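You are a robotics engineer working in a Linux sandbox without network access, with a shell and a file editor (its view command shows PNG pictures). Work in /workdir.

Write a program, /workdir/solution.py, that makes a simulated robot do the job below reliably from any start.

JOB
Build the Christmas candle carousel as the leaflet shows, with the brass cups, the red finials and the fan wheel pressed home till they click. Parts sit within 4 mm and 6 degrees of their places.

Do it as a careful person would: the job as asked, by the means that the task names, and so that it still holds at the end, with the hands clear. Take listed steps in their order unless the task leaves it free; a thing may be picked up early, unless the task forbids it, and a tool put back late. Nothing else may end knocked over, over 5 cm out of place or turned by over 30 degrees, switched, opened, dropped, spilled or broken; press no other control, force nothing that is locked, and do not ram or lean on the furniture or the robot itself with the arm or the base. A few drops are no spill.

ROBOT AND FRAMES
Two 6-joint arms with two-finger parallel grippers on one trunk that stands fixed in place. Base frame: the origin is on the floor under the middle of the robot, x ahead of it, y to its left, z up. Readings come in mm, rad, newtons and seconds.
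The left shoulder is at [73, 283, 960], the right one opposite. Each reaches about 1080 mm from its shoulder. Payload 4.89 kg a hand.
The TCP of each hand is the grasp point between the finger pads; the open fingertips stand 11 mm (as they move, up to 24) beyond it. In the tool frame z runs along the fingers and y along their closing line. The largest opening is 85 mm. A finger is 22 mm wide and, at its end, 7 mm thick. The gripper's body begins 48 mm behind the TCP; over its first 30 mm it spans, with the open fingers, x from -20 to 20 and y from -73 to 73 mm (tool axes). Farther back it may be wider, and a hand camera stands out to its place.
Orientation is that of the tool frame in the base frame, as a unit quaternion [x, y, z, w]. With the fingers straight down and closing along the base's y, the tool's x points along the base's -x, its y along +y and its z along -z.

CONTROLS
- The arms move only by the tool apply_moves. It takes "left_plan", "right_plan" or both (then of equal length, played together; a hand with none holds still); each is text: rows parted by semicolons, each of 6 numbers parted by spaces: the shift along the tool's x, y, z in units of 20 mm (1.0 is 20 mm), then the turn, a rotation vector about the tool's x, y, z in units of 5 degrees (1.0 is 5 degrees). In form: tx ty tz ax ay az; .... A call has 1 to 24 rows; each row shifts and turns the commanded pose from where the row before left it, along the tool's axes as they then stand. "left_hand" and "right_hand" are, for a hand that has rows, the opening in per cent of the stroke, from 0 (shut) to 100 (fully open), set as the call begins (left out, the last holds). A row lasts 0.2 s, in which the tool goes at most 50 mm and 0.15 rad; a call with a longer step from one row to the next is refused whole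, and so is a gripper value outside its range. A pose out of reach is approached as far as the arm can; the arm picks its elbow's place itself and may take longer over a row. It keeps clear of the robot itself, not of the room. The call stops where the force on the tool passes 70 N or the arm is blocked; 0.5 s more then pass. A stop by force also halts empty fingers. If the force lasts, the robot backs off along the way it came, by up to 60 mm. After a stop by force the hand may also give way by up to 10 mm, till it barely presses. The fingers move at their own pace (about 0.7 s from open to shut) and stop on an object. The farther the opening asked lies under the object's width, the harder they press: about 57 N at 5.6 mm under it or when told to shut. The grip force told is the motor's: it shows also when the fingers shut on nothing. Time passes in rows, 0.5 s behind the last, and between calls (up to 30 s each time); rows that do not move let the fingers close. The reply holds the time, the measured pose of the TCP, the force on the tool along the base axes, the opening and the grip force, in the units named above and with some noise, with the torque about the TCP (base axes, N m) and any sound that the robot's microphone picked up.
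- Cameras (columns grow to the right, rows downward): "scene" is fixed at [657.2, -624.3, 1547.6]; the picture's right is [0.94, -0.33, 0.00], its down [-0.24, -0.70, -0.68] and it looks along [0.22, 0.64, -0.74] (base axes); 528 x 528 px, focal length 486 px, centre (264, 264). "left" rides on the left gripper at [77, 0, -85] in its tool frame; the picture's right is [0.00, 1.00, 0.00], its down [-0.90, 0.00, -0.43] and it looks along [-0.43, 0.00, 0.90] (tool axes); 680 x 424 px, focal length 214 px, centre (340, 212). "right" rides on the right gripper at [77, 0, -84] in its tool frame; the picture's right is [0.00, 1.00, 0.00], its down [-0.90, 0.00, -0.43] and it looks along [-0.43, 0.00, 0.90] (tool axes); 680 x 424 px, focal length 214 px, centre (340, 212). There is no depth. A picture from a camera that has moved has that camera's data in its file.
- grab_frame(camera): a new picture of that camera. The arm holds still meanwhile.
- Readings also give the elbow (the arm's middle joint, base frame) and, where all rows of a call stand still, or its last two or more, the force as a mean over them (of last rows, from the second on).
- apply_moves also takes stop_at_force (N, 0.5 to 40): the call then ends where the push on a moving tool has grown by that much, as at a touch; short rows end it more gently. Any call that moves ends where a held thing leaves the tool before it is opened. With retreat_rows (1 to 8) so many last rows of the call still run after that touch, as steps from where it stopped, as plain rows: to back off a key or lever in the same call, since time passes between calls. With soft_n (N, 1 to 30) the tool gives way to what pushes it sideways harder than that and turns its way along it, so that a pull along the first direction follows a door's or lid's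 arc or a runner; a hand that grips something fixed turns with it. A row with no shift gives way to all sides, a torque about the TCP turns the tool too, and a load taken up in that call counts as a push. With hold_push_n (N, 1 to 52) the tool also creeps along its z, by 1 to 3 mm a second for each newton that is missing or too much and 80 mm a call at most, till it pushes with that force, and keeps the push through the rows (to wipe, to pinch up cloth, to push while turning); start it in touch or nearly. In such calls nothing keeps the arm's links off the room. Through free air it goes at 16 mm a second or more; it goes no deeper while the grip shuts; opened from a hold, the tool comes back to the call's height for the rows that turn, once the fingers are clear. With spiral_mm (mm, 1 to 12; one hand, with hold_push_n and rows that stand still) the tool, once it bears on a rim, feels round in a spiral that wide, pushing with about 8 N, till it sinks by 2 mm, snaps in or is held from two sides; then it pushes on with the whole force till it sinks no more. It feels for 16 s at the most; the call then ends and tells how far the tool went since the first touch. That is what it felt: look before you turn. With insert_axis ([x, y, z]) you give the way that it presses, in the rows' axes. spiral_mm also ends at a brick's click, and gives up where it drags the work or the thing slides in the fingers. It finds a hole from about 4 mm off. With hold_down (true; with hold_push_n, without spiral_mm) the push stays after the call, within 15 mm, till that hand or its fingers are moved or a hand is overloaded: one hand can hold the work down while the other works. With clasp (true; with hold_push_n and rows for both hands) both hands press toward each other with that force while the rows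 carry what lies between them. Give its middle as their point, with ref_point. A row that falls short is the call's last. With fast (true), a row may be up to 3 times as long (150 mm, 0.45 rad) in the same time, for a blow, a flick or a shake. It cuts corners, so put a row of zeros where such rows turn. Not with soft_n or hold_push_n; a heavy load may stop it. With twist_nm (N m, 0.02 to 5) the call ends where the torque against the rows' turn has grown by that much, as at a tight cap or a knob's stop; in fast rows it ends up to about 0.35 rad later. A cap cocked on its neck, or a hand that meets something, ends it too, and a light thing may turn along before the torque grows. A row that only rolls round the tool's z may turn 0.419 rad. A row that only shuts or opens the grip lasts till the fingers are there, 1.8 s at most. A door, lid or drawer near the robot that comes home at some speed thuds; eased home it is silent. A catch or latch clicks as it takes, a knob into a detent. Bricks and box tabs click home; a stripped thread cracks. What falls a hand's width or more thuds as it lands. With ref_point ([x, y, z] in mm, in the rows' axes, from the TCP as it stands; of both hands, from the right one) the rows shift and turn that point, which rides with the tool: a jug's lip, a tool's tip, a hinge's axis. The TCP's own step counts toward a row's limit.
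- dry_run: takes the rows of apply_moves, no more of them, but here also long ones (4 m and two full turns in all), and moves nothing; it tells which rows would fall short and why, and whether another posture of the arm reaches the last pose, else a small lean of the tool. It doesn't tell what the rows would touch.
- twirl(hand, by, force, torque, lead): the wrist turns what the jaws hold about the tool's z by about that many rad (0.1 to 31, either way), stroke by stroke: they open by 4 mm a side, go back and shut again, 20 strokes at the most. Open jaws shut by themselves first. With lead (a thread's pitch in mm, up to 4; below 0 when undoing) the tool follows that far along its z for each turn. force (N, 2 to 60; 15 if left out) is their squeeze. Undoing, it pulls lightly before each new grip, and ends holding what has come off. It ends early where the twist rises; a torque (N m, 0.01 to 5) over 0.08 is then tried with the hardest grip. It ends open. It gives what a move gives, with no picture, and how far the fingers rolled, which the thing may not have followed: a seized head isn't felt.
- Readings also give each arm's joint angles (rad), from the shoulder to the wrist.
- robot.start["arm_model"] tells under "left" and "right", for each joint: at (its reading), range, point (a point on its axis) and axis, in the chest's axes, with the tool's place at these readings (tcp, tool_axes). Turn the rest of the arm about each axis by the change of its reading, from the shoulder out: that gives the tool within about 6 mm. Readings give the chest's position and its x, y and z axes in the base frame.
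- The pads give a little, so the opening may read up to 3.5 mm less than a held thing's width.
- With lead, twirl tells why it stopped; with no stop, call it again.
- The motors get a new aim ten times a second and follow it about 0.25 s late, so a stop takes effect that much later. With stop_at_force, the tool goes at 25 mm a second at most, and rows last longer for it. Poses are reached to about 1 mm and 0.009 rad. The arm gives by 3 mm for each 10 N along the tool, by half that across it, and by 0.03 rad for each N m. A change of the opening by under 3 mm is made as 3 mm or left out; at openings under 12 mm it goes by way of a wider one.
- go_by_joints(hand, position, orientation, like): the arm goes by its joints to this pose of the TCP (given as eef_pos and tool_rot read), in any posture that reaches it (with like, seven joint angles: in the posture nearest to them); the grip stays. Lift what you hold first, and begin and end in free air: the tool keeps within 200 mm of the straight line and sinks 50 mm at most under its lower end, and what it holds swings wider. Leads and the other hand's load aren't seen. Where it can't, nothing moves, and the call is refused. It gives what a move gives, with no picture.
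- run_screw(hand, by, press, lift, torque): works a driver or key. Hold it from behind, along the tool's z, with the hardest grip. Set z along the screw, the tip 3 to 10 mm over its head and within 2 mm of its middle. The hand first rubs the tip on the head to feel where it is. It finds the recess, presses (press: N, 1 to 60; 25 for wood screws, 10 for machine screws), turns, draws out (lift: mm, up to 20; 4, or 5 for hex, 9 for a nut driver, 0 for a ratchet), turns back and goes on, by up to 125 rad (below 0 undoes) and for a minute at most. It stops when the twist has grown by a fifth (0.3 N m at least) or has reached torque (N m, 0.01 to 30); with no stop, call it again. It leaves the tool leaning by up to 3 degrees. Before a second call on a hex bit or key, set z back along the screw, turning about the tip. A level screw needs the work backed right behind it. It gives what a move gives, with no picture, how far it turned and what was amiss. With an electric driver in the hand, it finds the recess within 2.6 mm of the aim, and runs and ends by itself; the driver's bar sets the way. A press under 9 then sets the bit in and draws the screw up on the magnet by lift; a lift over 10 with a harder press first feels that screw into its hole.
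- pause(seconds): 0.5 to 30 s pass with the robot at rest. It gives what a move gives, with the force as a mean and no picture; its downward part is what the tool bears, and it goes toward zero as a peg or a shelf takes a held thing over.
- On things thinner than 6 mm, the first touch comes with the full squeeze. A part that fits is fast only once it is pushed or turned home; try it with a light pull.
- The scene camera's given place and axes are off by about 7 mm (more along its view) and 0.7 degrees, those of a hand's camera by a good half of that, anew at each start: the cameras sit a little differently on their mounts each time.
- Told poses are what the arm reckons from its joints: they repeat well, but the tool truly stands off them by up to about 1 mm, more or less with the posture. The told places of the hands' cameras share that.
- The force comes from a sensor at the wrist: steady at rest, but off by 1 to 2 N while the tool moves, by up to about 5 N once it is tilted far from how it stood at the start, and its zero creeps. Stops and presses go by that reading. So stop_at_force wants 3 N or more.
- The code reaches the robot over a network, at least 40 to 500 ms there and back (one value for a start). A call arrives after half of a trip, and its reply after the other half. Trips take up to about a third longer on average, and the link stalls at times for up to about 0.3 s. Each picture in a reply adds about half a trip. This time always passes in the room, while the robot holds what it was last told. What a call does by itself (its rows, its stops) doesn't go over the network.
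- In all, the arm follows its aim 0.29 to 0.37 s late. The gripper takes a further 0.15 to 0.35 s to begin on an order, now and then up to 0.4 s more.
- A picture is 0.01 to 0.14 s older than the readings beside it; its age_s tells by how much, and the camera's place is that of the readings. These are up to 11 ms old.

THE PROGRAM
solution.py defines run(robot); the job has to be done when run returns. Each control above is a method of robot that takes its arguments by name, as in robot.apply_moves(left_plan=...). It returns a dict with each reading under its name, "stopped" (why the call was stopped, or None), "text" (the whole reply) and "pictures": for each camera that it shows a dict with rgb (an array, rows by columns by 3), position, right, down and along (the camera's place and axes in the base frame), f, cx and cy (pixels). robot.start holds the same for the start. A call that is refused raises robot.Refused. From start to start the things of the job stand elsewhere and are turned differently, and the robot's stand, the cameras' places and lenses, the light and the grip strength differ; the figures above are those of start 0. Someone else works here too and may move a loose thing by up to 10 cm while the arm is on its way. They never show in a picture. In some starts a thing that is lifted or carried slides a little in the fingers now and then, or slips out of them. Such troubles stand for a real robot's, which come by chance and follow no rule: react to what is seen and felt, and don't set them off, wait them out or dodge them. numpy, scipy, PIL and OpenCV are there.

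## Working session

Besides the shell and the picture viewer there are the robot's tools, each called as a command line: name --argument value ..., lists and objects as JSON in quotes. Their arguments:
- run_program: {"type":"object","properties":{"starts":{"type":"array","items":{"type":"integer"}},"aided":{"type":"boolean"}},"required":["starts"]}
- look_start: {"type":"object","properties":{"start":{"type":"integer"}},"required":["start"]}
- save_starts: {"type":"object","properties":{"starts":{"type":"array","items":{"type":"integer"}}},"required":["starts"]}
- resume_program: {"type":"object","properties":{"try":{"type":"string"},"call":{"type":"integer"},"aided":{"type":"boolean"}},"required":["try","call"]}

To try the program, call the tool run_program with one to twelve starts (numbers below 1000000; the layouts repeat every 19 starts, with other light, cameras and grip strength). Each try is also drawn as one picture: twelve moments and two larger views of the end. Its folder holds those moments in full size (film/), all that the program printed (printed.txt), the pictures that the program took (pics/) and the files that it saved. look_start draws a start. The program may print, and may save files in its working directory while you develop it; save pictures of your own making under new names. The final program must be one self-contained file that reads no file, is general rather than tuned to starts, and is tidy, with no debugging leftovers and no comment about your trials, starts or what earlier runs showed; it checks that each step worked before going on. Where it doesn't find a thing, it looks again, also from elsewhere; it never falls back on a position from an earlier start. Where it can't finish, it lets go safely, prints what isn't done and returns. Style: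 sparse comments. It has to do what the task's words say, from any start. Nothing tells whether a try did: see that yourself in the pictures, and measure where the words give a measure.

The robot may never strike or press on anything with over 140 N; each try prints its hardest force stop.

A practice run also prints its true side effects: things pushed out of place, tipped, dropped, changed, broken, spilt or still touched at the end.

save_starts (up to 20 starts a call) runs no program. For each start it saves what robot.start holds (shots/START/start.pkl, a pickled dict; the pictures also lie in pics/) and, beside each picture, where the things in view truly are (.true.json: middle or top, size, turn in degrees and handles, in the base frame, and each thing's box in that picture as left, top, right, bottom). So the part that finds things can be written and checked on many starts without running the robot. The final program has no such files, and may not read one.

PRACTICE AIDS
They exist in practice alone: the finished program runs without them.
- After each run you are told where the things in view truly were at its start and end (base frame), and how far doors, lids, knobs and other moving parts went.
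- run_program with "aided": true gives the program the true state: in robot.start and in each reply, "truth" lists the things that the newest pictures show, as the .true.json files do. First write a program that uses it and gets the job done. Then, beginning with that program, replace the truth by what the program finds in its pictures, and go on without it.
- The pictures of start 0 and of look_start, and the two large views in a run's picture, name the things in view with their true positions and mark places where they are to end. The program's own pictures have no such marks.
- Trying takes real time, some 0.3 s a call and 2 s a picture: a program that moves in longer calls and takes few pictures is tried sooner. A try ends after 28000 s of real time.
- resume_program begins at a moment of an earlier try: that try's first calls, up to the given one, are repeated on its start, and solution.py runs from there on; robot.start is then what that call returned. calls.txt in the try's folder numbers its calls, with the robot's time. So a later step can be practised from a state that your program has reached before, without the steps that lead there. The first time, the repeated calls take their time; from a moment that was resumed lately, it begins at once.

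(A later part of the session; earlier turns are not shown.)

```bash
cd /workdir/dev; cat src/c_vision.py
```

```text
# ---------------------------------------------------------------- pictures

# Straight edges of the open gripper in the tool frame; the background lies left of each.
GRIPPER_EDGES = np.array([
    [9.91, -48.04, 9.05, 9.9, -42.94, 9.04], [7.46, -42.64, 11.17, -4.06, -42.56, 11.17],
    [-10.93, -42.61, 5.23, -10.93, -42.6, -23.09], [16.54, -31.38, -46.44, 16.55, -25.14, -53.75],
    [16.91, -33.25, -62.47, 16.91, -39.59, -55.02], [11.81, -71.34, -60.19, 11.81, -73.56, -42.7],
    [-11.99, -61.97, -40.69, -11.99, -60.66, -50.69], [6.86, -66.62, -32.82, 6.85, -62.51, -31.33],
    [9.72, -14.56, -47.92, 9.72, -9.07, -47.93], [9.73, -6.8, -48.23, 9.73, -1.6, -49.63],
    [6.83, -55.93, -21.21, 6.83, -55.85, -4.4]]).reshape(-1, 2, 3)
MOUNT = Pose([77, 0, -84], turn(-25.5 * DEG * LEFT) @ spin(90 * DEG))


def sample(image, uv):
    uv = np.float32(uv).reshape(len(uv), -1, 2)
    return cv2.remap(image, uv[..., 0], uv[..., 1], cv2.INTER_LINEAR, borderMode=cv2.BORDER_REPLICATE)


def ramp(x, low, high):
    return np.clip((x - low) / (high - low), 0, 1)


def peak(rows, where):
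    """The fractional index of each row's greatest value, which is looked for in where."""
    k, i = np.arange(len(rows)), where[:, 1:-1].argmax(1) + 1
    a, b, c = rows[k, i - 1], rows[k, i], rows[k, i + 1]
    return i + np.clip((a - c) / np.minimum(2 * (a - 2 * b + c), -1e-9), -1, 1), b


class Camera:
    """A hand's camera. Its true seat on the hand is worked out from how it sees the open fingers."""

    def __init__(self, picture):
        self.f, self.centre = picture["f"], np.array([picture["cx"], picture["cy"]]) - 0.5
        self.size = np.array(picture["rgb"].shape[1::-1])
        self.seat, self.table_colour = MOUNT, None

    def pixels(self, points):
        return points[..., :2] / np.maximum(points[..., 2:], 8) * self.f + self.centre

    def calibrate(self, images):
        grey = np.median([cv2.cvtColor(image, cv2.COLOR_RGB2GRAY) for image in images], 0).astype(np.float32)
        along = np.repeat(GRIPPER_EDGES[:, 1] - GRIPPER_EDGES[:, 0], 9, 0)
        points = np.linspace(GRIPPER_EDGES[:, 0], GRIPPER_EDGES[:, 1], 9, axis=1).reshape(-1, 3)
        points, along = np.r_[points, points * [1, -1, 1]], np.r_[along, along * [-1, 1, -1]]

        def seat(x):
            return MOUNT * Pose(x[:3], turn(x[3:6] * DEG))

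        def seen(x):
            uv = self.pixels(seat(x).into(points))
            t = self.pixels(seat(x).into(points + 0.01 * along)) - uv
            t /= np.linalg.norm(t, axis=1)[:, None]
            return uv, t[:, ::-1] * [1, -1], t

        def contrast(x):
            uv, n, _ = seen(x)
            return (sample(soft, uv + 3 * n) - sample(soft, uv - 3 * n)).sum()

        soft = cv2.GaussianBlur(np.log(grey + 20), (0, 0), 2)
        grid = np.arange(-10.5, 11, 1.5)
        x = max((np.r_[p, 0, 0, 0, 0] for p in itertools.product(grid, grid, 2 * grid)), key=contrast)
        for reach in (6, 4, 2, 2):
            uv, n, t = seen(x)
            steps = np.arange(-reach - 2, reach + 2.01, 0.25)
            rows = sum(sample(grey, (uv + k * t)[:, None] + n[:, None] * steps[:, None]) for k in (-1, 0, 1))
            slope = ndimage.gaussian_filter1d(rows / 3, 3, axis=1, order=1)[:, 8:-8]
            index, strength = peak(slope, slope)
            edges = uv + n * (index / 4 - reach)[:, None]
            good = (strength > 1.5) & (uv > 3).all(1) & (uv < self.size - 4).all(1)
            x = least_squares(lambda x: np.r_[(((seen(x)[0] - edges) * n).sum(1) + x[6]) * good, 0.5 * x[3:6]], x,
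                              loss="cauchy", f_scale=1.5 if reach > 4 else 0.4).x
        self.seat = seat(x)


class View:
    """A picture, the pose it was taken from, and how much each pixel looks like each material."""

    def __init__(self, rgb, camera, tool, opening):
        self.camera, self.tool, self.pose = camera, tool, tool * camera.seat
        self.rgb = rgb.astype(np.float32)
        self.blind = self.shadow([tool.out(hull) for hull in sum(gripper(opening), [])[:7]])
        self.blind[[0, -1]] = self.blind[:, [0, -1]] = 1
        self.racks = np.zeros_like(self.blind)
        logs = np.log(cv2.GaussianBlur(self.rgb, (0, 0), 0.6) + 4)
        colour = np.dstack([logs[..., 0] - logs[..., 1], logs[..., 2] - logs[..., 1], logs[..., 1]])
        a, b, light = cv2.split(colour - self.table_colour(colour))
        yellow, warm = -b - 1.3 * a, ramp(a, 0.09, 0.16) * ramp(-b, 0.0, 0.08)
        red = ramp(a, 0.53, 0.75) * ramp(-yellow, 0.1, 0.4) * ramp(a + light, -1.6, -1.1)
        brass = ramp(yellow, 0.08, 0.35) * ramp(a, -0.02, 0.1)
        brown = ramp(a + b - 0.15 * light, 0.08, 0.18)
        self.tones = {
            "red": red, "brass": brass, "green": ramp(-a, 0.08, 0.28) * ramp(light, -2.6, -2.0),
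            "wood": warm * (1 - brown) * (1 - brass), "dark": warm * brown * (1 - red) * (1 - brass),
            "white": ramp(a + b, 0.04, 0.09) * ramp(-a, -0.18, -0.13) * ramp(light, -0.6, -0.3),
            "table": ramp(-np.hypot(a, b), -0.09, -0.04) * ramp(light, -1.3, -0.9),
            "black": 1.2 * np.maximum(0.3 - light, 0)}

    def table_colour(self, colour):
        spots = np.array(list(itertools.product(range(700, 1060, 15), range(-600, 700, 15), [TABLE])))
        spots = spots[self.sees(spots)]
        known = self.camera.table_colour
        if len(spots) < 30:
            return known
        seen = sample(colour, self.project(spots))[:, 0]
        middle = np.median(seen, 0) if known is None else known
        for _ in range(3):
            alike = seen[np.hypot(*(seen - middle)[:, :2].T) < 0.05]
            if len(alike) >= 15:
                middle = np.percentile(alike, [50, 50, 60], axis=0).diagonal()
        self.camera.table_colour = np.float32(middle)
        return self.camera.table_colour

    def project(self, points):
        return self.camera.pixels(self.pose.into(points))

    def shadow(self, hulls):
        mask = np.zeros(self.rgb.shape[:2], np.uint8)
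        for hull in hulls:
            if self.pose.into(hull)[:, 2].max() > 8:
                cv2.fillConvexPoly(mask, cv2.convexHull(np.int32(self.project(hull) * 16)), 1, shift=4)
        return mask

    def mind(self, racks):
        """Wood has no outline in front of a rack."""
        self.racks = cv2.dilate(self.shadow(racks), disc(2))

    def with_blind(self, blind):
        view = copy.copy(self)
        view.blind = blind.copy()
        view.blind[[0, -1]] = view.blind[:, [0, -1]] = 1
        return view

    def sees(self, points):
        return (sample(self.blind, self.project(points))[:, 0] == 0) & (self.pose.into(points)[:, 2] > 30)

    def share(self, tone, points):
        """How much the points that are in sight look like a material."""
        points = points[self.sees(points)]
        return float(sample(self.tones[tone], self.project(points)).mean()) if len(points) else math.nan

    def layer(self, image, origin, cell, shape, height):
        """The picture laid on a level grid; grid rows run along x."""
        lens = np.array([[self.camera.f, 0, self.camera.centre[0]], [0, self.camera.f, self.camera.centre[1]], [0, 0, 1]])
        H = self.pose.R.T @ np.c_[cell * LEFT, cell * AHEAD, [*origin, height] - self.pose.p]
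        laid = cv2.warpPerspective(image, lens @ H, shape[::-1], flags=cv2.INTER_LINEAR | cv2.WARP_INVERSE_MAP)
        laid[H[2, 0] * np.arange(shape[1]) + H[2, 1] * np.arange(shape[0])[:, None] + H[2, 2] < 30] = 0
        return laid

    def outlines(self, pieces, pose):
        """For each material of a shape: points on its visible outline, and the outline's normals in the picture."""
        eye = pose.into(self.pose.p)[2]
        painted, codes, found = np.zeros_like(self.blind), {}, {}
        for tone, corners in sorted(pieces, key=lambda piece: -abs(piece[1][:, 2].mean() - eye)):
            hull = pose.out(corners)
            inside = self.pose.into(hull)
            if inside[:, 2].min() < 20:
                continue
            uv = self.camera.pixels(inside)
            ring = cv2.convexHull(np.float32(uv), returnPoints=False)[:, 0]
            after = np.roll(ring, -1)
            cv2.fillConvexPoly(painted, np.int32(uv[ring] * 16), codes.setdefault(tone, len(codes) + 1), shift=4)
            sides = uv[after] - uv[ring]
            lengths = np.hypot(*sides.T) + 1e-9
            ends = np.cumsum(lengths)
            at = np.linspace(0, ends[-1], int(min(max(ends[-1] / 2.5, 10), 150)), endpoint=False)
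            k = np.searchsorted(ends, at)
            short = ((ends[k] - at) / lengths[k])[:, None]
            found.setdefault(tone, []).append(
                np.c_[hull[ring[k]] * short + hull[after[k]] * (1 - short), sides[k, ::-1] * [1, -1] / lengths[k, None]])
        for tone, rows in found.items():
            points, normals = np.hsplit(np.vstack(rows), [3])
            across = self.project(points)[:, None] + normals[:, None] * np.array([[-1], [2], [-3], [3.5]])
            inner, outer = sample(painted, np.round(across[:, :2])).T == codes[tone]
            keep = inner & ~outer & ~sample(self.blind, across).any(1)
            if tone == "wood":
                keep &= ~sample(self.racks, across).any(1)
            if keep.any():
                yield tone, points[keep], normals[keep]

    def edges(self, tone, points, normals, reach):
        """How far along each normal, in pixels, the material really ends, and how clearly."""
        uv = self.project(points)
        scale = self.camera.f / max(self.pose.into(points)[:, 2].mean(), 60)
        pixels = min(max(reach * scale, 2.5), 25)
        steps = np.arange(-int(2 * pixels) - 3, int(2 * pixels) + 4) / 2
        line = uv[:, None] + normals[:, None] * steps[:, None]
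        rows = sample(self.tones[tone], line)
        fall = np.minimum(rows[:, :-6] - rows[:, 6:], 1.5)
        if tone == "brass":
            # Glints look like other materials, so where the table begins counts for more.
            table, deeper = sample(self.tones["table"], line), line - 4 * scale * normals[:, None]
            near = np.maximum(rows, sample(self.tones[tone], deeper))
            fall = np.maximum(0.6 * fall, (table[:, 6:] - table[:, :-6]) * near[:, :-6])
        index, clarity = peak(fall, fall * (1 - 0.5 * (steps[3:-3] / pixels) ** 2))
        offsets = steps[3] + index / 2
        if reach < 3:
            steps = offsets[:, None] + np.arange(-6, 5) / 2
            rows = sample(self.rgb, uv[:, None] + normals[:, None] * steps[..., None])
            change = ((rows[:, 2:] - rows[:, :-2]) * (rows[:, -1:] - rows[:, :1])).sum(2)
            offsets += (peak(change, change)[0] - 5) / 2
        return offsets, ramp(clarity, 0.15, 0.45)


def fit(pieces, pose, views, slack, reaches=(5, 3, 2, 2), axes=np.eye(3), pivot=None, focus=None):
    """Moves a shape till its outline lies on the edges in the views. Gives the pose and a score of 0 to 1.

    slack: how far it is likely to be off along the axes (mm) and about them (degrees).
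    """
    prior, stiffness = pose, 1 / (np.maximum(slack, 1e-3) * np.repeat([1, DEG], 3)) ** 2
    pivot = np.mean([corners.mean(0) for _, corners in pieces], 0) if pivot is None else pivot
    score = 0.0
    for reach in reaches:
        centre, rows = pose.out(pivot), []
        for number, view in enumerate(views):
            for tone, points, normals in view.outlines(pieces, pose):
                offsets, clarity = view.edges(tone, points, normals, reach)
                inside = view.pose.into(points)
                scale = view.camera.f / inside[:, 2:]
                pull = np.c_[normals, -(normals * inside[:, :2] / inside[:, 2:]).sum(1)] * scale @ view.pose.R.T
                near = 1.0 if focus is None else 0.04 + np.exp(-((points - focus) ** 2).sum(1) / 2 / 25 ** 2)
                rows.append(np.c_[pull @ axes, np.cross(points - centre, pull) @ axes, offsets, clarity,
                                  clarity * near, scale, np.full(len(points), number)])
        if not rows:
            return pose, 0.0
        rows = np.vstack(rows)
        J, (offsets, clarity, weights, scale, numbers) = rows[:, :6], rows[:, 6:].T
        numbers = numbers.astype(int)
        weights = weights * np.minimum(1, 60 / (np.bincount(numbers, weights) + 1e-6))[numbers]
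        gone = np.r_[(centre - prior.out(pivot)) @ axes, rotvec(pose.R @ prior.R.T) @ axes]
        step = np.zeros(6)
        for spread in np.array([1, 0.5, 0.25, 0.25])[:, None] * reach * scale + 0.3:
            w = weights / (1 + ((offsets - J @ step) / spread) ** 2)
            step = np.linalg.solve(J.T * w @ J + np.diag(stiffness), J.T @ (w * offsets) - stiffness * gone)
        pose = pose.turned(turn(axes @ step[3:]), centre).moved(axes @ step[:3])
        hits = clarity * np.exp(-((offsets - J @ step) / (0.7 + 0.5 * scale)) ** 2 / 2)
        shares = np.sort(np.bincount(numbers, hits) / (np.bincount(numbers) + 6))
        score = float(shares[len(shares) // 3:].mean())
    return pose, score


def best_turn(kind, pose, views):
    """The pose turned about its own axis till holes, blades and the like are where they are seen."""
    marks = [(tone, corners.mean(0)) for tone, corners in kind.pieces if apart(corners.mean(0), (0, 0)) > 20]
    angles = np.arange(0, kind.period, 1.5 * DEG)
    turns, likeness = pose.R @ np.array([spin(a) for a in angles]), np.zeros(len(angles))
    for tone, mark in marks:
        points = turns @ mark + pose.p
        for view in views:
            shown = view.sees(points)
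            if shown.any():
                seen = np.minimum(sample(view.tones[tone], view.project(points))[:, 0], 2.5)
                likeness += shown * (seen - np.median(seen[shown]))
    return Pose(pose.p, turns[ndimage.gaussian_filter1d(likeness, 1, mode="wrap").argmax()])


def best_views(views, point, count):
    shown = [view for view in views if view.sees(point + 12 * np.r_[np.eye(3), -np.eye(3)]).sum() > 3]
    return sorted(shown, key=lambda view: norm(view.pose.p - point))[:count]


class Survey:
    """What several views agree on: where each material is, and from that where the parts are."""
    ORIGIN, CELL, SHAPE = np.array([500.0, -800.0]), 3.0, (240, 560)

    def __init__(self, views):
        self.views, self.layers = views, {}
        self.bare = cv2.morphologyEx(np.uint8(self.layer("table", TABLE) > 0.55), cv2.MORPH_OPEN, np.ones((3, 3)))
        labels = ndimage.label(cv2.morphologyEx(self.bare, cv2.MORPH_CLOSE, np.ones((9, 9))))[0]
        self.bare &= labels == np.bincount(labels[self.bare > 0]).argmax()
        self.table = cv2.fillConvexPoly(np.zeros_like(self.bare), cv2.convexHull(cv2.findNonZero(self.bare)), 1)
        self.area = cv2.dilate(self.table, disc(4))
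        self.racks = list(self.find_racks())
        for view in views:
            view.mind(self.racks)

    def layer(self, tone, height):
        height = 5 * round(height / 5)
        if (tone, height) not in self.layers:
            total = np.zeros(self.SHAPE + (3,), np.float32)
            for view in self.views:
                image = np.dstack([view.tones[tone], view.tones["table"], np.ones_like(view.tones[tone])])
                laid = view.layer(image * (1 - view.blind[..., None]), self.ORIGIN, self.CELL, self.SHAPE, height)
                x, y = (np.indices(self.SHAPE) * self.CELL).T.T + (self.ORIGIN - view.pose.p[:2])[:, None, None]
                total += laid * (1 / (1 + (x * x + y * y) / 350 ** 2) ** 2)[..., None]
            against = 0 if tone == "table" else total[..., 1]
            self.layers[tone, height] = np.maximum(total[..., 0] - against, 0) / (total[..., 2] + 0.03)
        return self.layers[tone, height]

    def points(self, cells, height=TABLE):
        return np.c_[self.ORIGIN + self.CELL * np.reshape(cells, (-1, 2)), np.full(np.size(cells) // 2, height)]

    def cells(self, points):
        cells = np.int32(np.round((np.asarray(points)[:, :2] - self.ORIGIN) / self.CELL))
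        return tuple(np.clip(cells, 0, np.array(self.SHAPE) - 1).T)

    def leaflet(self, explained):
        """Points over whatever large thing covers the table but is no part and no rack."""
        known = np.zeros_like(self.bare)
        known[self.cells(explained)] = 1
        covered = self.table & ~self.bare & ~cv2.dilate(known, disc(6))
        depth = cv2.distanceTransform(cv2.morphologyEx(covered, cv2.MORPH_OPEN, disc(14)), cv2.DIST_L2, 3)
        return self.points(np.argwhere(depth > 0)) + np.outer(20 + 4 * self.CELL * depth[depth > 0], UP)

    def find_racks(self):
        wood = self.layer("wood", RACK) * self.area
        labels, count = ndimage.label(cv2.morphologyEx(np.uint8(ndimage.binary_fill_holes(wood > 0.6)), cv2.MORPH_OPEN, disc(7)))
        for label in range(1, count + 1):
            middle, sides, angle = cv2.minAreaRect(np.float32(np.argwhere(labels == label)))
            corners = self.points(cv2.boxPoints((middle, (sides[0] + 1, sides[1] + 1), angle)))[:, :2]
            if np.mean(wood[labels == label]) > 0.85:
                yield slab(corners, TABLE, RACK)

    def guesses(self, kind):
        """For each spot that looks like a cross-section of the kind, the likeliest stances."""
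        tries = []
        for pose, odds in kind.stances((0, 0)):
            height = pose.out(kind.middle)[2] + {CANDLE: 15, PILLAR: 40}.get(kind, 0) * (pose.tilt < 0.1)
            section = pose.out(kind.skin)
            section = section[(abs(section[:, 2] - height) < 6) & (kind is not FAN or np.hypot(*section[:, :2].T) < 17)]
            cells = np.int32(np.round(section[:, ::-1][:, 1:] / self.CELL))
            size = abs(cells).max() + 4
            shape = cv2.fillConvexPoly(np.zeros((2 * size + 1,) * 2, np.float32), cv2.convexHull(cells + size), 1)
            rim = cv2.dilate(shape, disc(3)) - cv2.dilate(shape, disc(1))
            match = cv2.filter2D(self.layer(kind.tone, height), -1, shape / shape.sum() - rim / rim.sum())
            tries.append((pose, odds, (match + odds) * self.area))
        best = np.max([match for _, _, match in tries], 0)
        size = int(max(kind.radius * (kind is not FAN), 15) / self.CELL)
        cells = np.argwhere((best == ndimage.maximum_filter(best, 2 * size + 1)) & (best > 0.2))
        for cell in sorted(cells, key=lambda cell: -best[tuple(cell)])[:STOCK[kind] + (2 if kind.radius > 50 else 7)]:
            low, stances = np.maximum(cell - size, 0), []
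            for pose, odds, match in tries:
                window = match[low[0]:cell[0] + size + 1, low[1]:cell[1] + size + 1]
                at = low + np.unravel_index(window.argmax(), window.shape)
                stances.append((window.max(), pose.moved(self.points(at, 0)[0]), odds))
            stances.sort(key=lambda entry: -entry[0])
            tilts = [round(pose.tilt, 2) for _, pose, _ in stances]
            yield [entry[1:] for k, entry in enumerate(stances) if entry[0] > 0.12 and tilts[:k].count(tilts[k]) < 8]

    def find(self, kind):
        """Gives (score, pose) for everything that may be a part of this kind."""
        for stances in self.guesses(kind):
            views = best_views(self.views, stances[0][0].out(kind.middle), 7)
            score, pose = likeliest(kind, stances, views)
            core = pose.out(0.6 * kind.sparse + 0.4 * kind.middle)
            if self.area[self.cells(core)].mean() > 0.9:
                yield score, pose


def resting_slack(pose, shift, twist):
    lean = 0.3 if math.sin(pose.tilt) < 0.05 else 1.5
    return shift, shift, 1, lean, lean, twist


def likeliest(kind, stances, views):
    """The stance that fits the views best, as (score, pose)."""
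    def turned(pose):
        return best_turn(kind, pose, views) if kind.period and not kind.flat else pose

    def fitted(stances, views, reaches):
        fits = [(*fit(kind.pieces, turned(pose), views, resting_slack(pose, 8, 15), reaches), odds)
                for pose, odds in stances]
        return sorted(fits, key=lambda entry: -entry[1] - entry[2])

    rough = fitted(stances, views[:5], (9, 5))
    pose, score, odds = fitted([(pose, odds) for pose, _, odds in rough[:4]], views, (6, 4, 2, 2))[0]
    leaning, better = fit(kind.pieces, pose, views, (8, 8, 8, 12, 12, 12), (6, 4, 3, 2, 2))
    return (better - 0.12, leaning) if better - 0.12 > score + max(odds, 0) else (score + odds, pose)


def disc(radius):
    return cv2.getStructuringElement(cv2.MORPH_ELLIPSE, (2 * radius + 1,) * 2)
```

```bash
cd /workdir/dev; cat src/d_arm.py src/e_plan.py
```

```text
# ---------------------------------------------------------------- arms

UPPER_ARM, FOREARM, WRIST_BACK, WRIST_SIDE, WRIST_LINK = 425.0, 392.0, 242.0, 134.0, 100.0
STROKE = 85.0


def aimed(heading, tilt):
    """A tool that points down and, by the tilt, toward the heading. Its camera is at the back."""
    return spin(heading) @ turn(-tilt * LEFT) @ np.diag([-1.0, 1, -1])


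def dot(a, b):
    return (a * b).sum(-1)


class Posture:
    """How an arm stands with its tool at one pose, or at each of many."""

    def __init__(self, arm, p, R):
        z = R[..., 2]
        wrist = p - WRIST_BACK * z - arm.root
        radius = np.maximum(np.hypot(wrist[..., 0], wrist[..., 1]), 2 * WRIST_SIDE)
        heading = np.arctan2(wrist[..., 1], wrist[..., 0]) + np.arcsin(arm.side * WRIST_SIDE / radius)
        self.out = np.stack([np.cos(heading), np.sin(heading), 0 * heading], -1)
        across = np.cross(UP, self.out)
        self.link = np.cross(z, across)
        self.link /= np.linalg.norm(self.link, axis=-1, keepdims=True) + 1e-9
        knuckle = wrist - WRIST_LINK * self.link
        self.forward = dot(knuckle, self.out)
        self.rise = knuckle[..., 2]
        self.span = np.hypot(self.forward, self.rise)
        self.roll = np.arctan2(dot(R[..., 1], self.link), -dot(R[..., 0], self.link))
        self.tilt = np.arccos(np.clip(-z[..., 2], -1, 1))
        bend = np.arccos(np.clip((UPPER_ARM ** 2 + self.span ** 2 - FOREARM ** 2) / (2 * UPPER_ARM * self.span), -1, 1))
        lean = (np.arctan2(self.forward, self.rise) - bend)[..., None]
        elbow = UPPER_ARM * (np.sin(lean) * self.out + np.cos(lean) * UP)
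        end = knuckle + arm.side * 127 * across
        self.joints = arm.root + np.stack([wrist, knuckle, (knuckle + end) / 2, end]
                                          + [end + k * (elbow - end) for k in (0.2, 0.4, 0.6)], -2)

    def strain(self):
        """How awkward the posture is; endless where the arm can't take it."""
        possible = (self.span < 797) & (self.forward > 290) & (abs(self.roll) < 2.9) & (self.tilt < 62 * DEG)
        return np.where(possible, (self.tilt / 0.7) ** 2 + ramp(self.span, 765, 797) + 0.15 * abs(self.roll), np.inf)


class Arm:
    def __init__(self, robot, hand):
        self.robot, self.hand, self.side = robot, hand, 1 if hand == "left" else -1
        self.root = np.add(robot.start["chest position"], robot.start["arm_model"][hand]["point"][0])
        self.camera, self.offsets = Camera(robot.start["pictures"][hand]), []
        self.part, self.grasp, self.held, self.heard = None, None, None, ""
        self.read(robot.start)
        self.aim = self.pose

    def read(self, reply):
        hand = self.hand
        self.pose = Pose(reply[hand + "_eef_pos"], Rotation.from_quat(reply[hand + "_tool_rot"]).as_matrix())
        self.force, self.width = np.array(reply[hand + "_contact_force"], float), reply[hand + "_width"]
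        self.heard += str(reply.get("heard", ""))

    def play(self, poses, step=35.0, still=0, opening=None, pushing=False, **options):
        """Leads the tool through the poses. Gives why it was stopped, or None.

        Rows start from the measured pose, except while the arm pushes and so lags behind its aim.
        """
        if not pushing:
            self.aim = self.pose
        if opening is not None:
            options[self.hand + "_hand"] = round(100 * opening / STROKE, 1)
        path = [self.aim]
        for goal in poses:
            last = path[-1]
            count = math.ceil(max(norm(goal.p - last.p) / step, last.angle_to(goal) / 0.135, 1e-3))
            path += [last.toward(goal, k / count) for k in range(1, count + 1)]
        path += path[-1:] * still
        rows = [np.r_[a.into(b.p) / 20, rotvec(a.R.T @ b.R) / (5 * DEG)] for a, b in zip(path, path[1:])]
        for first in range(0, len(rows), 24):
            plan = "; ".join(" ".join("%.5f" % value for value in row) for row in rows[first:first + 24])
            reply = self.robot.apply_moves(**{self.hand + "_plan": plan}, **options)
            self.read(reply)
            LOG.move(self, reply, path[min(first + 24, len(rows))], options)  #DEV
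            if reply["stopped"]:
                self.aim = self.pose
                return reply["stopped"]
        self.aim = path[-1]
        return None

    def in_reach(self, pose):
        """The pose, drawn in toward the shoulder if it is too far."""
        for _ in range(3):
            posture = Posture(self, pose.p, pose.R)
            pose = pose.moved(-posture.out * max(posture.forward - math.sqrt(806 ** 2 - posture.rise ** 2), 0))
        return pose

    def column(self, pose, start, end):
        """Poses straight over a pose, from one height to another."""
        heights = np.linspace(start, end, math.ceil(abs(end - start) / 34) + 1)[1:]
        return [self.in_reach(pose.moved((height - pose.p[2]) * UP)) for height in heights]

    def sweep(self, start, goal, height):
        """Level poses round the shoulder from over start to over goal, with no joint near its end."""
        def state(pose):
            arm = pose.p - self.root
            return np.r_[apart(pose.p, self.root), bearing(arm), Posture(self, pose.p, pose.R).roll, pose.axis]

        first, last = state(start), state(goal)
        angle = abs(last - first)[1:3].sum() + between(start.axis, goal.axis)
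        count = math.ceil(max(apart(start.p, goal.p) / 33, angle / 0.14, 1))
        poses = []
        for radius, heading, roll, *z in np.linspace(first, last, count + 1):
            p, z = np.r_[(self.root + radius * level(heading))[:2], height], unit(z)
            x = -Posture(self, p, swing(UP, z)).link
            poses.append(self.in_reach(Pose(p, np.c_[x, np.cross(z, x), z] @ spin(roll))))
        return poses

    def picture(self):
        """A picture, the tool's pose as it was taken, and the opening."""
        picture = self.robot.grab_frame(camera=self.hand)["pictures"][self.hand]
        u, _, vt = np.linalg.svd(np.c_[picture["right"], picture["down"], picture["along"]])
        tool = Pose(picture["position"], u @ vt) * MOUNT.inv()
        self.offsets.append(tool.p - self.pose.p)
        LOG.picture(self, picture, tool.moved(-np.median(self.offsets, 0)))  #DEV
        return picture["rgb"], tool.moved(-np.median(self.offsets, 0)), self.width


# ---------------------------------------------------------------- planning

class Ground:
    """How high things stand, seen from above, with their outlines widened by 2, 4, 8, 16 and 64 mm."""
    CELL = 2.0

    def __init__(self, points, floor=TABLE):
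        self.floor, self.origin = floor, points[:, :2].min(0) - 70
        self.shape = np.int32((points[:, :2].max(0) + 70 - self.origin) / self.CELL)
        heights = np.zeros(self.shape.prod(), np.uint8)
        np.maximum.at(heights, self.index(points), np.uint8(np.clip(points[:, 2] - floor + 0.5, 0, 255)))
        maps = [cv2.dilate(heights.reshape(self.shape), disc(cells)) for cells in (1, 2, 4, 8)]
        self.maps = [m.ravel() for m in maps + [cv2.dilate(maps[-1], disc(8), iterations=3)]]

    def index(self, points):
        i, j = (np.clip(np.int32((points[..., k] - self.origin[k]) / self.CELL + 0.5), 0, self.shape[k] - 1) for k in (0, 1))
        return i * self.shape[1] + j

    def gaps(self, points, *levels):
        """For each set of points, the least height over the ground at each level of widening."""
        index, heights = self.index(points), points[..., 2] - self.floor
        return [(heights - self.maps[k][index]).min(-1) for k in levels]


@functools.lru_cache(None)
def hand_points(opening):
    return [np.float32(skin(hulls, gap)) for hulls, gap in zip(gripper(opening), (4, 10))]


def spread(p, R, points):
    """The points of a tool, for each of many poses."""
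    return points @ np.float32(R).transpose(0, 2, 1) + np.float32(p)[:, None]


class Grasp:
    """A way to hold a part: the tool's pose in the part's frame, before any turn about the part's axis."""

    def __init__(self, pose, width, cost, across=None):
        self.pose, self.width, self.cost, self.across = pose, round(width), cost, across
        self.lean = between(pose.axis, -UP)


TURNS = np.array([spin(k * 15 * DEG) for k in range(24)])


@functools.lru_cache(None)
def grasps(kind):
    """For each hold and lean, the best places of the pads that reach so far down and so far past the axis."""
    found, falls = [], any(45 < tilt < 135 for tilt in kind.rests)
    leans = (0, 10, 20, 30, 38, 45, 52, 59) + (75, 90, 105, 128) * falls
    for (low, high, width, floor, *across), lean in itertools.product(kind.holds, leans):
        R = aimed(0, lean * DEG)
        tips = np.array([[x, 0, z] for x in range(-16, 25) for z in range(low - 24, high + 8)], float)

        def margins(points):
            x, _, z = ((points - tips[:, None]) @ R).T
            return np.minimum(11 - abs(x), np.minimum(-z, 38 + z)).T

        line = margins(np.outer(np.arange(low + 0.5, high), UP))
        length, depth = (line > 1).sum(1), line.max(1)
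        cost = 8 / np.maximum(length, 0.1) + 2 / np.maximum(depth, 0.1) + 0.003 * abs(tips[:, 2] - kind.middle[2])
        wide = kind.skin @ spin(sum(across) * DEG)
        wide = np.unique(np.round(wide[abs(wide[:, 1]) > width / 2 + 0.8] * [0.5, 0, 0.5]), axis=0) * 2
        cost[(length < 4) | (depth < 2.5) | (margins(np.r_[wide, [[0, 0, -99]]]).max(1) > -0.8)] = np.inf
        past, lowest = tips[:, 0] + 11 * abs(math.cos(lean * DEG)), tips[:, 2] - 11 * math.sin(lean * DEG)
        chosen = set()
        limits = (99, 7.5, 6, 4.5) if falls and lean > 25 else (99,)
        for most, least in itertools.product(limits, np.linspace(floor, high - 7, 4)):
            allowed = np.where((past <= most) & (lowest >= least), cost, np.inf)
            if allowed.min() < np.inf:
                chosen.add(allowed.argmin())
        for k, flip, along in itertools.product(sorted(chosen), (0, math.pi), (0, -45, 45) if kind is BAR else [0]):
            pose = Pose(tips[k] - fingertip(width) * R[:, 2] + along * AHEAD, R @ spin(flip))
            found.append(Grasp(pose, width, cost[k] + abs(along) / 30, *across))
    return found


def hand_cost(ground, p, R, opening):
    """What it costs to have the hand at each pose, for how near it comes to things."""
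    fingers, rest = hand_points(opening)
    touching, near, close = ground.gaps(spread(p, R, fingers), 0, 1, 2)
    body, beside, wide = ground.gaps(spread(p, R, rest), 1, 2, 3)
    cost = 1.2 * (near < 1) + 0.4 * (close < 1) + 0.5 * ramp(-touching, -4, -1.5) + 1.2 * (beside < 4) + 0.4 * (wide < 8)
    return np.where((touching < 1.4) | (body < 4), np.inf, cost)


def arm_cost(ground, posture):
    gap = ground.gaps(posture.joints, 4)[0] - 62
    return posture.strain() + np.where(gap < 3, np.inf, ramp(-gap, -25, -3))


class Stop:
    """A pose at which a part is taken or left, with the cost of each arm, grasp and turn about the part's axis.

    symmetry: the turn about its axis that makes no difference here, 0 for any. rise: the way out of a hole.
    """

    def __init__(self, kind, pose, arms, holds, symmetry, extra=0.0, rise=0.0, seat=None, added=0.0):
        self.kind, self.pose, self.arms, self.holds = kind, pose, arms, holds
        self.extra, self.seat, self.checked = extra, seat, False
        self.stride = max(round(symmetry / (15 * DEG)), 1)
        self.R = pose.R @ TURNS @ np.array([grasp.pose.R for grasp in holds])[:, None]
        self.p = pose.out(np.array([grasp.pose.p for grasp in holds]) @ TURNS.transpose(0, 2, 1)).transpose(1, 0, 2)
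        tips = np.array([fingertip(grasp.width) for grasp in holds])[:, None]
        lowest = self.p[..., 2] + tips * self.R[..., 2, 2] - 11 * abs(self.R[..., 2, 0])
        barred = [[grasp.across is not None and (15 * k - grasp.across) % 180 > 0 for k in range(24)] for grasp in holds]
        self.own = np.where(np.array(barred) | (lowest < TABLE + 1.4), np.inf, 4 * abs(self.R[..., 2, 1]))
        self.own = self.own + np.array([np.where(Posture(arm, self.p + (rise + 25) * UP, self.R).span < 804, 0, np.inf)
                                        for arm in arms])
        self.own += added
        self.rate(self.own + np.array([Posture(arm, self.p, self.R).strain() for arm in arms]))

    def rate(self, cost):
        """best: for each arm, grasp and turn, the least cost among the turns that make no difference."""
        self.cost = cost
        folded = np.float32(cost.reshape(*cost.shape[:2], -1, self.stride).min(2) + self.extra)
        self.best = np.tile(folded, 24 // self.stride) if self.stride > 1 else folded

    def check(self, ground):
        """Adds the cost of coming near other things, or near the part itself with the open hand."""
        itself = Ground(self.pose.out(self.kind.skin), self.pose.out(self.kind.corners)[:, 2].min() - 60)
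        room = np.full(self.p.shape[:2], np.inf)
        self.opening, widths = np.zeros(room.shape, int), np.array([[grasp.width] for grasp in self.holds])
        for width in np.unique(widths):
            some = np.isfinite(self.cost).any(0) & (widths == width)
            shut = room.copy()
            shut[some] = hand_cost(ground, self.p[some], self.R[some], width)
            for play, extra in ((18, 0), (9, 1)):
                some &= room > shut + extra
                p, R = self.p[some], self.R[some]
                fingers, rest = hand_points(width + play)
                bumps = (itself.gaps(spread(p, R, fingers), 0)[0] < 1) | (itself.gaps(spread(p, R, rest), 0)[0] < 3)
                cost = np.maximum(shut[some], hand_cost(ground, p, R, width + play)) + np.where(bumps, np.inf, extra)
                self.opening[some] = np.where(cost < room[some], width + play, self.opening[some])
                room[some] = np.minimum(room[some], cost)
        self.rate(self.own + room + np.array([arm_cost(ground, Posture(arm, self.p, self.R)) for arm in self.arms]))
        self.checked = True

    def hand(self, arm, grasp, turn_index):
        """The tool's pose and the opening, for the cheapest turn that comes to the same as the given one."""
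        turns = np.arange(turn_index % self.stride, 24, self.stride)
        k = turns[self.cost[arm, grasp, turns].argmin()]
        return Pose(self.p[grasp, k], self.R[grasp, k]), int(self.opening[grasp, k])


def first_move(start, relays, goals, ground):
    """The cheapest way from the start to any goal in up to four moves.

    Gives its cost and its first move as (arm, grasp, hand that takes, stop, hand that leaves), or None.
    """
    holding = np.array([[grasp.cost + 1.5] for grasp in start.holds], np.float32)
    while True:
        layers = [[(stop.best, [stop]) for stop in goals]]
        for _ in range(3 if relays else 0):
            costs = np.array(np.broadcast_arrays(*[cost for cost, _ in layers[-1]], relays[0].best))[:-1] + holding
            least, which = costs.min(0), costs.argmin(0)
            onward = [(stop, stop.best + least) for stop in relays]
            layers.append([(stop.best + total.min() - stop.extra, [stop] + layers[-1][which.flat[total.argmin()]][1])
                           for stop, total in onward])
        taking = start.best + holding
        totals, chain = min(((taking + cost, chain) for cost, chain in sum(layers, [])), key=lambda way: way[0].min())
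        if totals.min() == np.inf:
            return np.inf, None
        unchecked = [stop for stop in [start] + chain if not stop.checked]
        if not unchecked:
            arm, grasp, k = np.unravel_index(totals.argmin(), totals.shape)
            return totals.min(), (start.arms[arm], start.holds[grasp], start.hand(arm, grasp, k), chain[0],
                                  chain[0].hand(arm, grasp, k))
        for stop in unchecked:
            stop.check(ground)
```

```bash
cd /workdir/dev; cat src/f_world.py devlog.py build.py
```

```text
# ---------------------------------------------------------------- what is where

class Part:
    def __init__(self, kind, pose, views=()):
        self.kind, self.pose, self.views = kind, pose, list(views)
        self.seat, self.seen_close = None, False

    @property
    def middle(self):
        return self.pose.out(self.kind.middle)

    @property
    def top(self):
        return self.pose.out(self.kind.corners)[:, 2].max()

    @property
    def racked(self):
        return self.pose.tilt < 0.1 and TABLE + 2.5 < self.pose.p[2] < RACK - 4

    def overlaps(self, other):
        return any(a.kind.contains(a.pose.into(b.pose.out(b.kind.sparse))).mean() > 0.15
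                   for a, b in ((self, other), (other, self)))


class Seat:
    """Where a part belongs, in the frame of the base or of the turntable. depth: how far it slides in."""

    def __init__(self, kind, at, depth, symmetry=0, clicks=False):
        self.kind, self.local, self.depth, self.symmetry, self.clicks = kind, Pose(at), depth, symmetry * DEG, clicks
        self.part, self.pressed = None, False

    @property
    def done(self):
        return self.part is not None and (self.pressed or not self.clicks)


def leaflet_steps():
    return ([Seat(TURNTABLE, 8 * UP, 12, symmetry=60)]
            + [Seat(TREE, p + 22 * UP, 8) for p in TREE_HOLES]
            + [Seat(CUP, p + 10 * UP, 10, clicks=True) for p in CUP_HOLES]
            + [Seat(PILLAR, p + 7 * UP, 13) for p in PILLAR_HOLES]
            + [Seat(BAR, 130 * UP, 60, symmetry=180)]
            + [Seat(FINIAL, p + 144 * UP, 12, clicks=True) for p in PILLAR_HOLES]
            + [Seat(CANDLE, p + 25 * UP, 14) for p in CUP_HOLES]
            + [Seat(FAN, 172 * UP, 18, symmetry=45, clicks=True), Seat(STAR, 198 * UP, 10, symmetry=180)])


class World:
    def __init__(self):
        self.seats, self.parts, self.racks = leaflet_steps(), [], []
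        self.base, self.survey, self.fixed = None, None, np.zeros((0, 3))
        self.stale = True

    def loose(self, kind=None):
        return [part for part in self.parts if not part.seat and part is not self.base and kind in (None, part.kind)]

    def ground(self, without=None):
        points = [part.pose.out(part.kind.skin) for part in self.parts if part is not without]
        return Ground(np.vstack(points + [self.fixed, box((450, 1250), (-750, 750), [TABLE])]))

    def in_base(self, seat):
        return self.seats[0].local * seat.local if seat.kind is TREE else seat.local

    def place_of(self, seat):
        return self.base.pose * self.in_base(seat)

    def set_base(self, pose):
        self.base.pose = Pose([*pose.p[:2], TABLE], spin(pose.yaw))
        for seat in self.seats:
            if seat.part:
                seat.part.pose = self.place_of(seat)

    def turn_seat(self, seat, pose):
        """Notes how a part is turned in its seat."""
        seat.local = Pose(seat.local.p, seat.local.R @ spin((self.place_of(seat).inv() * pose).yaw))
        self.set_base(self.base.pose)

    def fill(self, seat, part):
        seat.part, seat.pressed, part.seat = part, False, seat
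        self.turn_seat(seat, part.pose)

    def forget(self, part):
        if part.seat:
            part.seat.part = None
        self.parts.remove(part)

    def carousel(self):
        return BASE.pieces + sum((placed(seat.kind.pieces, self.in_base(seat)) for seat in self.seats if seat.part), [])

    def unhidden(self, views, point, own=None):
        """The views, blind where other parts stand in front of a point."""
        hulls = [corners for part in self.parts if part is not own for _, corners in placed(part.kind.pieces, part.pose)]
        middles = np.array([corners.mean(0) for corners in hulls])
        masked = []
        for view in views:
            nearer = np.linalg.norm(middles - view.pose.p, axis=1) < norm(point - view.pose.p)
            front = [hulls[k] for k in np.flatnonzero(nearer & (middles[:, 2] > point[2]))]
            masked.append(view.with_blind(view.blind | view.shadow(front)))
        return masked

    def locate_carousel(self, views):
        pose, score = fit(self.carousel(), self.base.pose, views, (6, 6, 0.3, 0.1, 0.1, 4), (7, 4, 2, 2), pivot=20 * UP)
        LOG.say("carousel", round(score, 2), pose.p, round(pose.yaw / DEG, 1), LOG.truth("base", pose.p))  #DEV
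        if score < 0.25:
            raise Trouble("the base is not where it was")
        self.set_base(pose)
        seat = self.seats[0]
        if seat.part:
            pieces = TURNTABLE.pieces + sum((placed(TREE.pieces, s.local) for s in self.seats[1:4] if s.part), [])
            starts = [seat.part.pose] + [best_turn(TURNTABLE, seat.part.pose, views)] * (not any(s.part for s in self.seats[1:4]))
            fits = [fit(pieces, start, views, (0.7, 0.7, 0.2, 0.1, 0.1, 15), (9, 5, 3, 2), pivot=30 * UP) for start in starts]
            self.turn_seat(seat, max(fits, key=lambda entry: entry[1])[0])

    def locate_seat(self, seat, views):
        """The seat's pose, from what is seen right round it."""
        self.locate_carousel(views)
        rim = self.place_of(seat).out(seat.depth * UP)
        pose = self.base.pose
        if seat.kind is not BAR:
            pose, _ = fit(self.carousel(), pose, views, (1, 1, 0.2, 0.05, 0.05, 0.05), (2, 2), focus=rim)
        return Pose([*(pose * self.in_base(seat)).p[:2], self.place_of(seat).p[2]], self.place_of(seat).R)

    def refit(self, part, views):
        """Brings a loose part's pose in line with new views of it."""
        kind = part.kind
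        views = self.unhidden(views + best_views(part.views, part.middle, 3), part.middle, part)
        pose, score = fit(kind.pieces, part.pose, views, resting_slack(part.pose, 4, 8), (7, 4, 2, 2))
        if not part.seen_close and (kind in (CUP, TREE, FINIAL) or score < 0.4):
            better, other = likeliest(kind, list(kind.stances(pose.out(kind.middle))), views)
            LOG.say("other", round(better, 2), other.p, round(other.tilt / DEG))  #DEV
            if better > score + 0.1 and (between(other.axis, pose.axis) > 8 * DEG or norm(other.p - pose.p) > 3):
                pose = other
        newest = fit(kind.pieces, pose, views[:1], (1, 1, 0.5, 0.3, 0.3, 1), (2,))[1]
        LOG.say("refit", kind.name, round(score, 2), round(newest, 2), pose.out(kind.height / 2 * UP), round(pose.tilt / DEG), "moved", pose.p - part.pose.p, LOG.truth(kind.name, pose.p))  #DEV
        if newest < (0.12 if kind is PILLAR else 0.22):
            raise Trouble("the %s is not where it was" % kind.name)
        part.pose, part.seen_close = pose, True

    def sits(self, seat, views):
        """Whether the seat's part is seen to be down in it."""
        kind, place = seat.kind, self.place_of(seat)
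        views = self.unhidden(views, place.out(kind.middle), seat.part)
        if kind is FAN:
            place = best_turn(kind, place, views)
        pose, score = fit(kind.pieces, place, views, (0.8, 0.8, 4, 2, 2, 10 * bool(kind.period)), (6, 4, 2, 2), pivot=0 * UP)
        high, limit = pose.p[2] - place.p[2], 3.5 if seat.done or not seat.clicks else 8
        LOG.say("sits", kind.name, round(score, 2), pose.p - place.p, round(pose.tilt / DEG, 1), LOG.truth(kind.name, pose.p))  #DEV
        if score < 0.22 or high > limit or pose.tilt > 6 * DEG:
            return False
        if kind.period and kind is not BAR:
            self.turn_seat(seat, pose)
        return True

    def watch(self, view, carried):
        """Notes bare table, and whether any loose part in the view has gone from its place."""
        survey = self.survey
        table = view.tones["table"] * (1 - view.blind)
        survey.bare |= survey.table & (view.layer(table, survey.ORIGIN, survey.CELL, survey.SHAPE, TABLE) > 0.9)
        for part in self.loose():
            kind = part.kind
            body = np.vstack([corners.mean(0) + 0.5 * (corners - corners.mean(0)) for tone, corners in kind.pieces if tone == kind.tone])
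            body = part.pose.out(body)
            if part is not carried and norm(part.middle - view.pose.p) < 450 and view.sees(body).mean() > 0.8:
                if view.share("table", body) > 0.6 and view.share(kind.tone, body) < 0.1:
                    LOG.say("gone", kind.name, part.middle)  #DEV
                    self.stale = True

    def take_stock(self, views):
        """Works out from a round of views what is built and where everything else is."""
        self.survey = survey = Survey(views)
        self.racks = survey.racks
        self.parts = [part for part in self.parts if part.seat]
        self.find_base(views)
        for seat in self.seats:
            if seat.part and not self.sits(seat, best_views(views, seat.part.middle, 7)):
                self.forget(seat.part)
        wanted = [kind for kind in STOCK if sum(part.kind is kind for part in self.parts) < STOCK[kind]]
        found = [(score, Part(kind, pose, views)) for kind in wanted for score, pose in survey.find(kind)]
        for score, part in sorted(found, key=lambda entry: -entry[0]):
            spare = sum(other.kind is part.kind for other in self.parts) < STOCK[part.kind]
            if score > (0.33 if part.kind is PILLAR else 0.4) and spare and not any(map(part.overlaps, self.parts)):
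                self.parts.append(part)
                self.adopt(part)
                LOG.say("found", part.kind.name, round(score, 2), part.pose.out(part.kind.height / 2 * UP), round(part.pose.tilt / DEG), LOG.truth(part.kind.name, part.pose.p))  #DEV
        self.racks = [rack for rack in self.racks if all(apart(rack.mean(0), fan.middle) > 80 for fan in self.loose(FAN))]
        self.racks += [slab(circle(50, 16) + part.pose.p[:2], TABLE, RACK) for part in self.loose(TURNTABLE) if part.racked]
        racks = skin(self.racks, 3.0) if self.racks else np.zeros((0, 3))
        self.fixed = np.r_[racks, survey.leaflet(np.vstack([racks] + [part.pose.out(part.kind.skin) for part in self.parts]))]
        self.stale = False

    def find_base(self, views):
        found = sorted(self.survey.find(BASE), key=lambda entry: -entry[0]) if self.base is None or not self.parts else []
        if self.parts:
            found = [self.search_carousel(views)]
        if not found or found[0][0] < 0.3:
            raise Trouble("the base is not found")
        pose = found[0][1]
        if self.base:
            pose = Pose(pose.p, spin(self.base.pose.yaw + wrap(pose.yaw - self.base.pose.yaw, math.pi)))
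        self.base = Part(BASE, pose)
        self.parts.append(self.base)
        self.set_base(pose)
        self.locate_carousel(best_views(views, pose.p, 7))

    def search_carousel(self, views):
        """Finds the base with parts on it, as (score, pose)."""
        views = best_views(views, self.base.pose.p, 7)
        dark = self.survey.layer("dark", RACK)
        cover = cv2.filter2D(dark, -1, np.float32(disc(35))) * self.survey.area
        centre = self.survey.points(np.unravel_index(cover.argmax(), cover.shape))[0]
        starts = [self.base.pose] + [Pose(centre, self.base.pose.R @ spin(a * DEG)) for a in range(-48, 49, 8)]
        fits = [fit(self.carousel(), start, views, (15, 15, 0.3, 0.1, 0.1, 6), (14, 8, 4, 2), pivot=20 * UP) for start in starts]
        return max(fits, key=lambda entry: entry[1])[::-1]

    def adopt(self, part):
        """Takes a part that turns up in an empty seat as placed."""
        for seat in self.seats:
            offset = self.place_of(seat).into(part.pose.p)
            if seat.kind is part.kind and not seat.part and apart(offset, (0, 0)) < 3 and part.pose.tilt < 5 * DEG:
                if -4 < offset[2] < (7 if seat.clicks else 2.5) and (seat.kind is not TREE or self.seats[0].part):
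                    self.fill(seat, part)

    def room(self, without, keep_out):
        """For each cell of the table, how far it is to the nearest thing or edge."""
        survey = self.survey
        free = survey.bare.copy()
        for points in [self.fixed, keep_out] + [part.pose.out(part.kind.skin) for part in self.parts if part is not without]:
            free[survey.cells(points)] = 0
        return cv2.distanceTransform(free, cv2.DIST_L2, 5) * survey.CELL

    def free_spots(self, part, radius, keep_out):
        """Spots well apart on the bare table, near ones first, each with a cost for being far or cramped."""
        room = self.room(part, keep_out)
        cells = np.argwhere(room > radius + 14)
        points = self.survey.points(cells)
        costs = (ramp(-room[tuple(cells.T)], -radius - 40, -radius - 14) + np.linalg.norm(points - part.middle, axis=1) / 600
                 + ramp(points[:, 0], 800, 1000) + ramp(abs(points[:, 1]), 250, 650))
        spots = []
        while len(spots) < 18 and len(points):
            best = costs.argmin()
            spots.append((points[best], costs[best]))
            far = np.linalg.norm(points - points[best], axis=1) > 75
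            points, costs = points[far], costs[far]
        return spots


import time, pickle, traceback
np.set_printoptions(precision=1, suppress=True, linewidth=200)
class Log:
    NAMES = {'carousel base': 'base', 'fir tree': 'tree', 'candle cup': 'cup'}
    file = None; calls = 0; t = 0; true = []; records = []; job = None
    def open(self, robot):
        self.file = open('log.txt', 'w'); self.moves = open('moves.txt', 'w'); self.pk = open('looks.pkl', 'wb'); log = self
        class Proxy:
            start = robot.start
            def apply_moves(s, **k):
                log.calls += 1; r = robot.apply_moves(**k); log.t = r['t']; return r
            def grab_frame(s, **k):
                log.calls += 1; r = robot.grab_frame(**k); log.true = r.get('truth', []); return r
        return Proxy()
    def say(self, *a):
        a = [round(float(v), 2) if isinstance(v, np.floating) else v for v in a]
        print('%d %.0f' % (self.calls, self.t), *a, file=self.file, flush=True)
        if a[0] == 'TROUBLE' and self.file: print(self.calls, *a)
    def truth(self, name, p):
        T = [t for t in self.true if self.NAMES.get(t['name'], t['name']) == name]
        if not T: return ''
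        t = min(T, key=lambda t: apart(t['centre'], p))
        return '| true %s y%d t%d' % (np.array(t['centre']), t['yaw'], t['tilt']) if apart(t['centre'], p) < 130 else ''
    def move(self, arm, r, aim, options):
        if not self.file: return
        print(self.calls, r['t'], arm.hand[0], arm.pose.p, 'e', arm.pose.p - aim.p, '%.1f' % (arm.pose.angle_to(aim) / DEG), 'F', arm.force, 'w', arm.width, r.get('heard', ''), (r['stopped'] or '')[:70], options or '', file=self.moves, flush=True)
        if r.get('heard') and r['heard'] != 'snap': self.say('heard', r['heard'])
    def picture(self, arm, picture, tool):
        w = self.job.world
        pickle.dump(dict(call=self.calls, hand=arm.hand, tool=(tool.p, tool.R), width=arm.width, seat=(arm.camera.seat.p, arm.camera.seat.R), f=picture['f'], cx=picture['cx'], cy=picture['cy'],
                         colour=arm.camera.table_colour, held=arm.part and (arm.part.kind.name, arm.held.p, arm.held.R), racks=w.racks, truth=self.true,
                         parts=[(q.kind.name, q.pose.p, q.pose.R, q.seat is not None) for q in w.parts if q is not arm.part]), self.pk); self.pk.flush()
    def held(self, arm, tool, pads, *fits):
        k = arm.part.kind; out = []
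        for pose, score in fits:
            h = tool.inv() * pose; out += ['%.2f' % score, h.out(pads) - arm.held.out(pads), '%.1f' % (rotvec(h.R @ arm.held.R.T)[1] / DEG)]
        c = (tool * arm.held).out(k.height / 2 * UP)
        self.say('held', k.name, *out, 'at', c, '%.0f' % ((tool * arm.held).tilt / DEG), self.truth(k.name, c))
    def plan(self, part, move):
        arm, grasp, take, stop, leave = move
        f = lambda t: '%s t%.0f r%.0f s%.0f' % (np.round(t.p), between(t.axis, -UP) / DEG, Posture(arm, t.p, t.R).roll / DEG, Posture(arm, t.p, t.R).span)
        self.say('PLAN', part.kind.name, 't%.0f' % (part.pose.tilt / DEG), arm.hand, 'lean %.0f c%.1f' % (grasp.lean / DEG, grasp.cost), f(take[0]), take[1], '->', 'SEAT' if stop.seat else 'spot t%.0f' % (stop.pose.tilt / DEG), f(leave[0]), leave[1])
LOG = Log()


import sys,glob
files=sorted(glob.glob('/workdir/dev/src/*.py')); final='final' in sys.argv
s=''
for f in files:
    if not final and f.endswith('d_arm.py'): s+=open('/workdir/dev/devlog.py').read()
    s+=open(f).read()
if final: s=''.join(l for l in s.splitlines(True) if not l.rstrip().endswith('#DEV'))
open('/workdir/solution.py','w').write(s); compile(s,'solution.py','exec'); print(len(s.splitlines()),'lines')
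```

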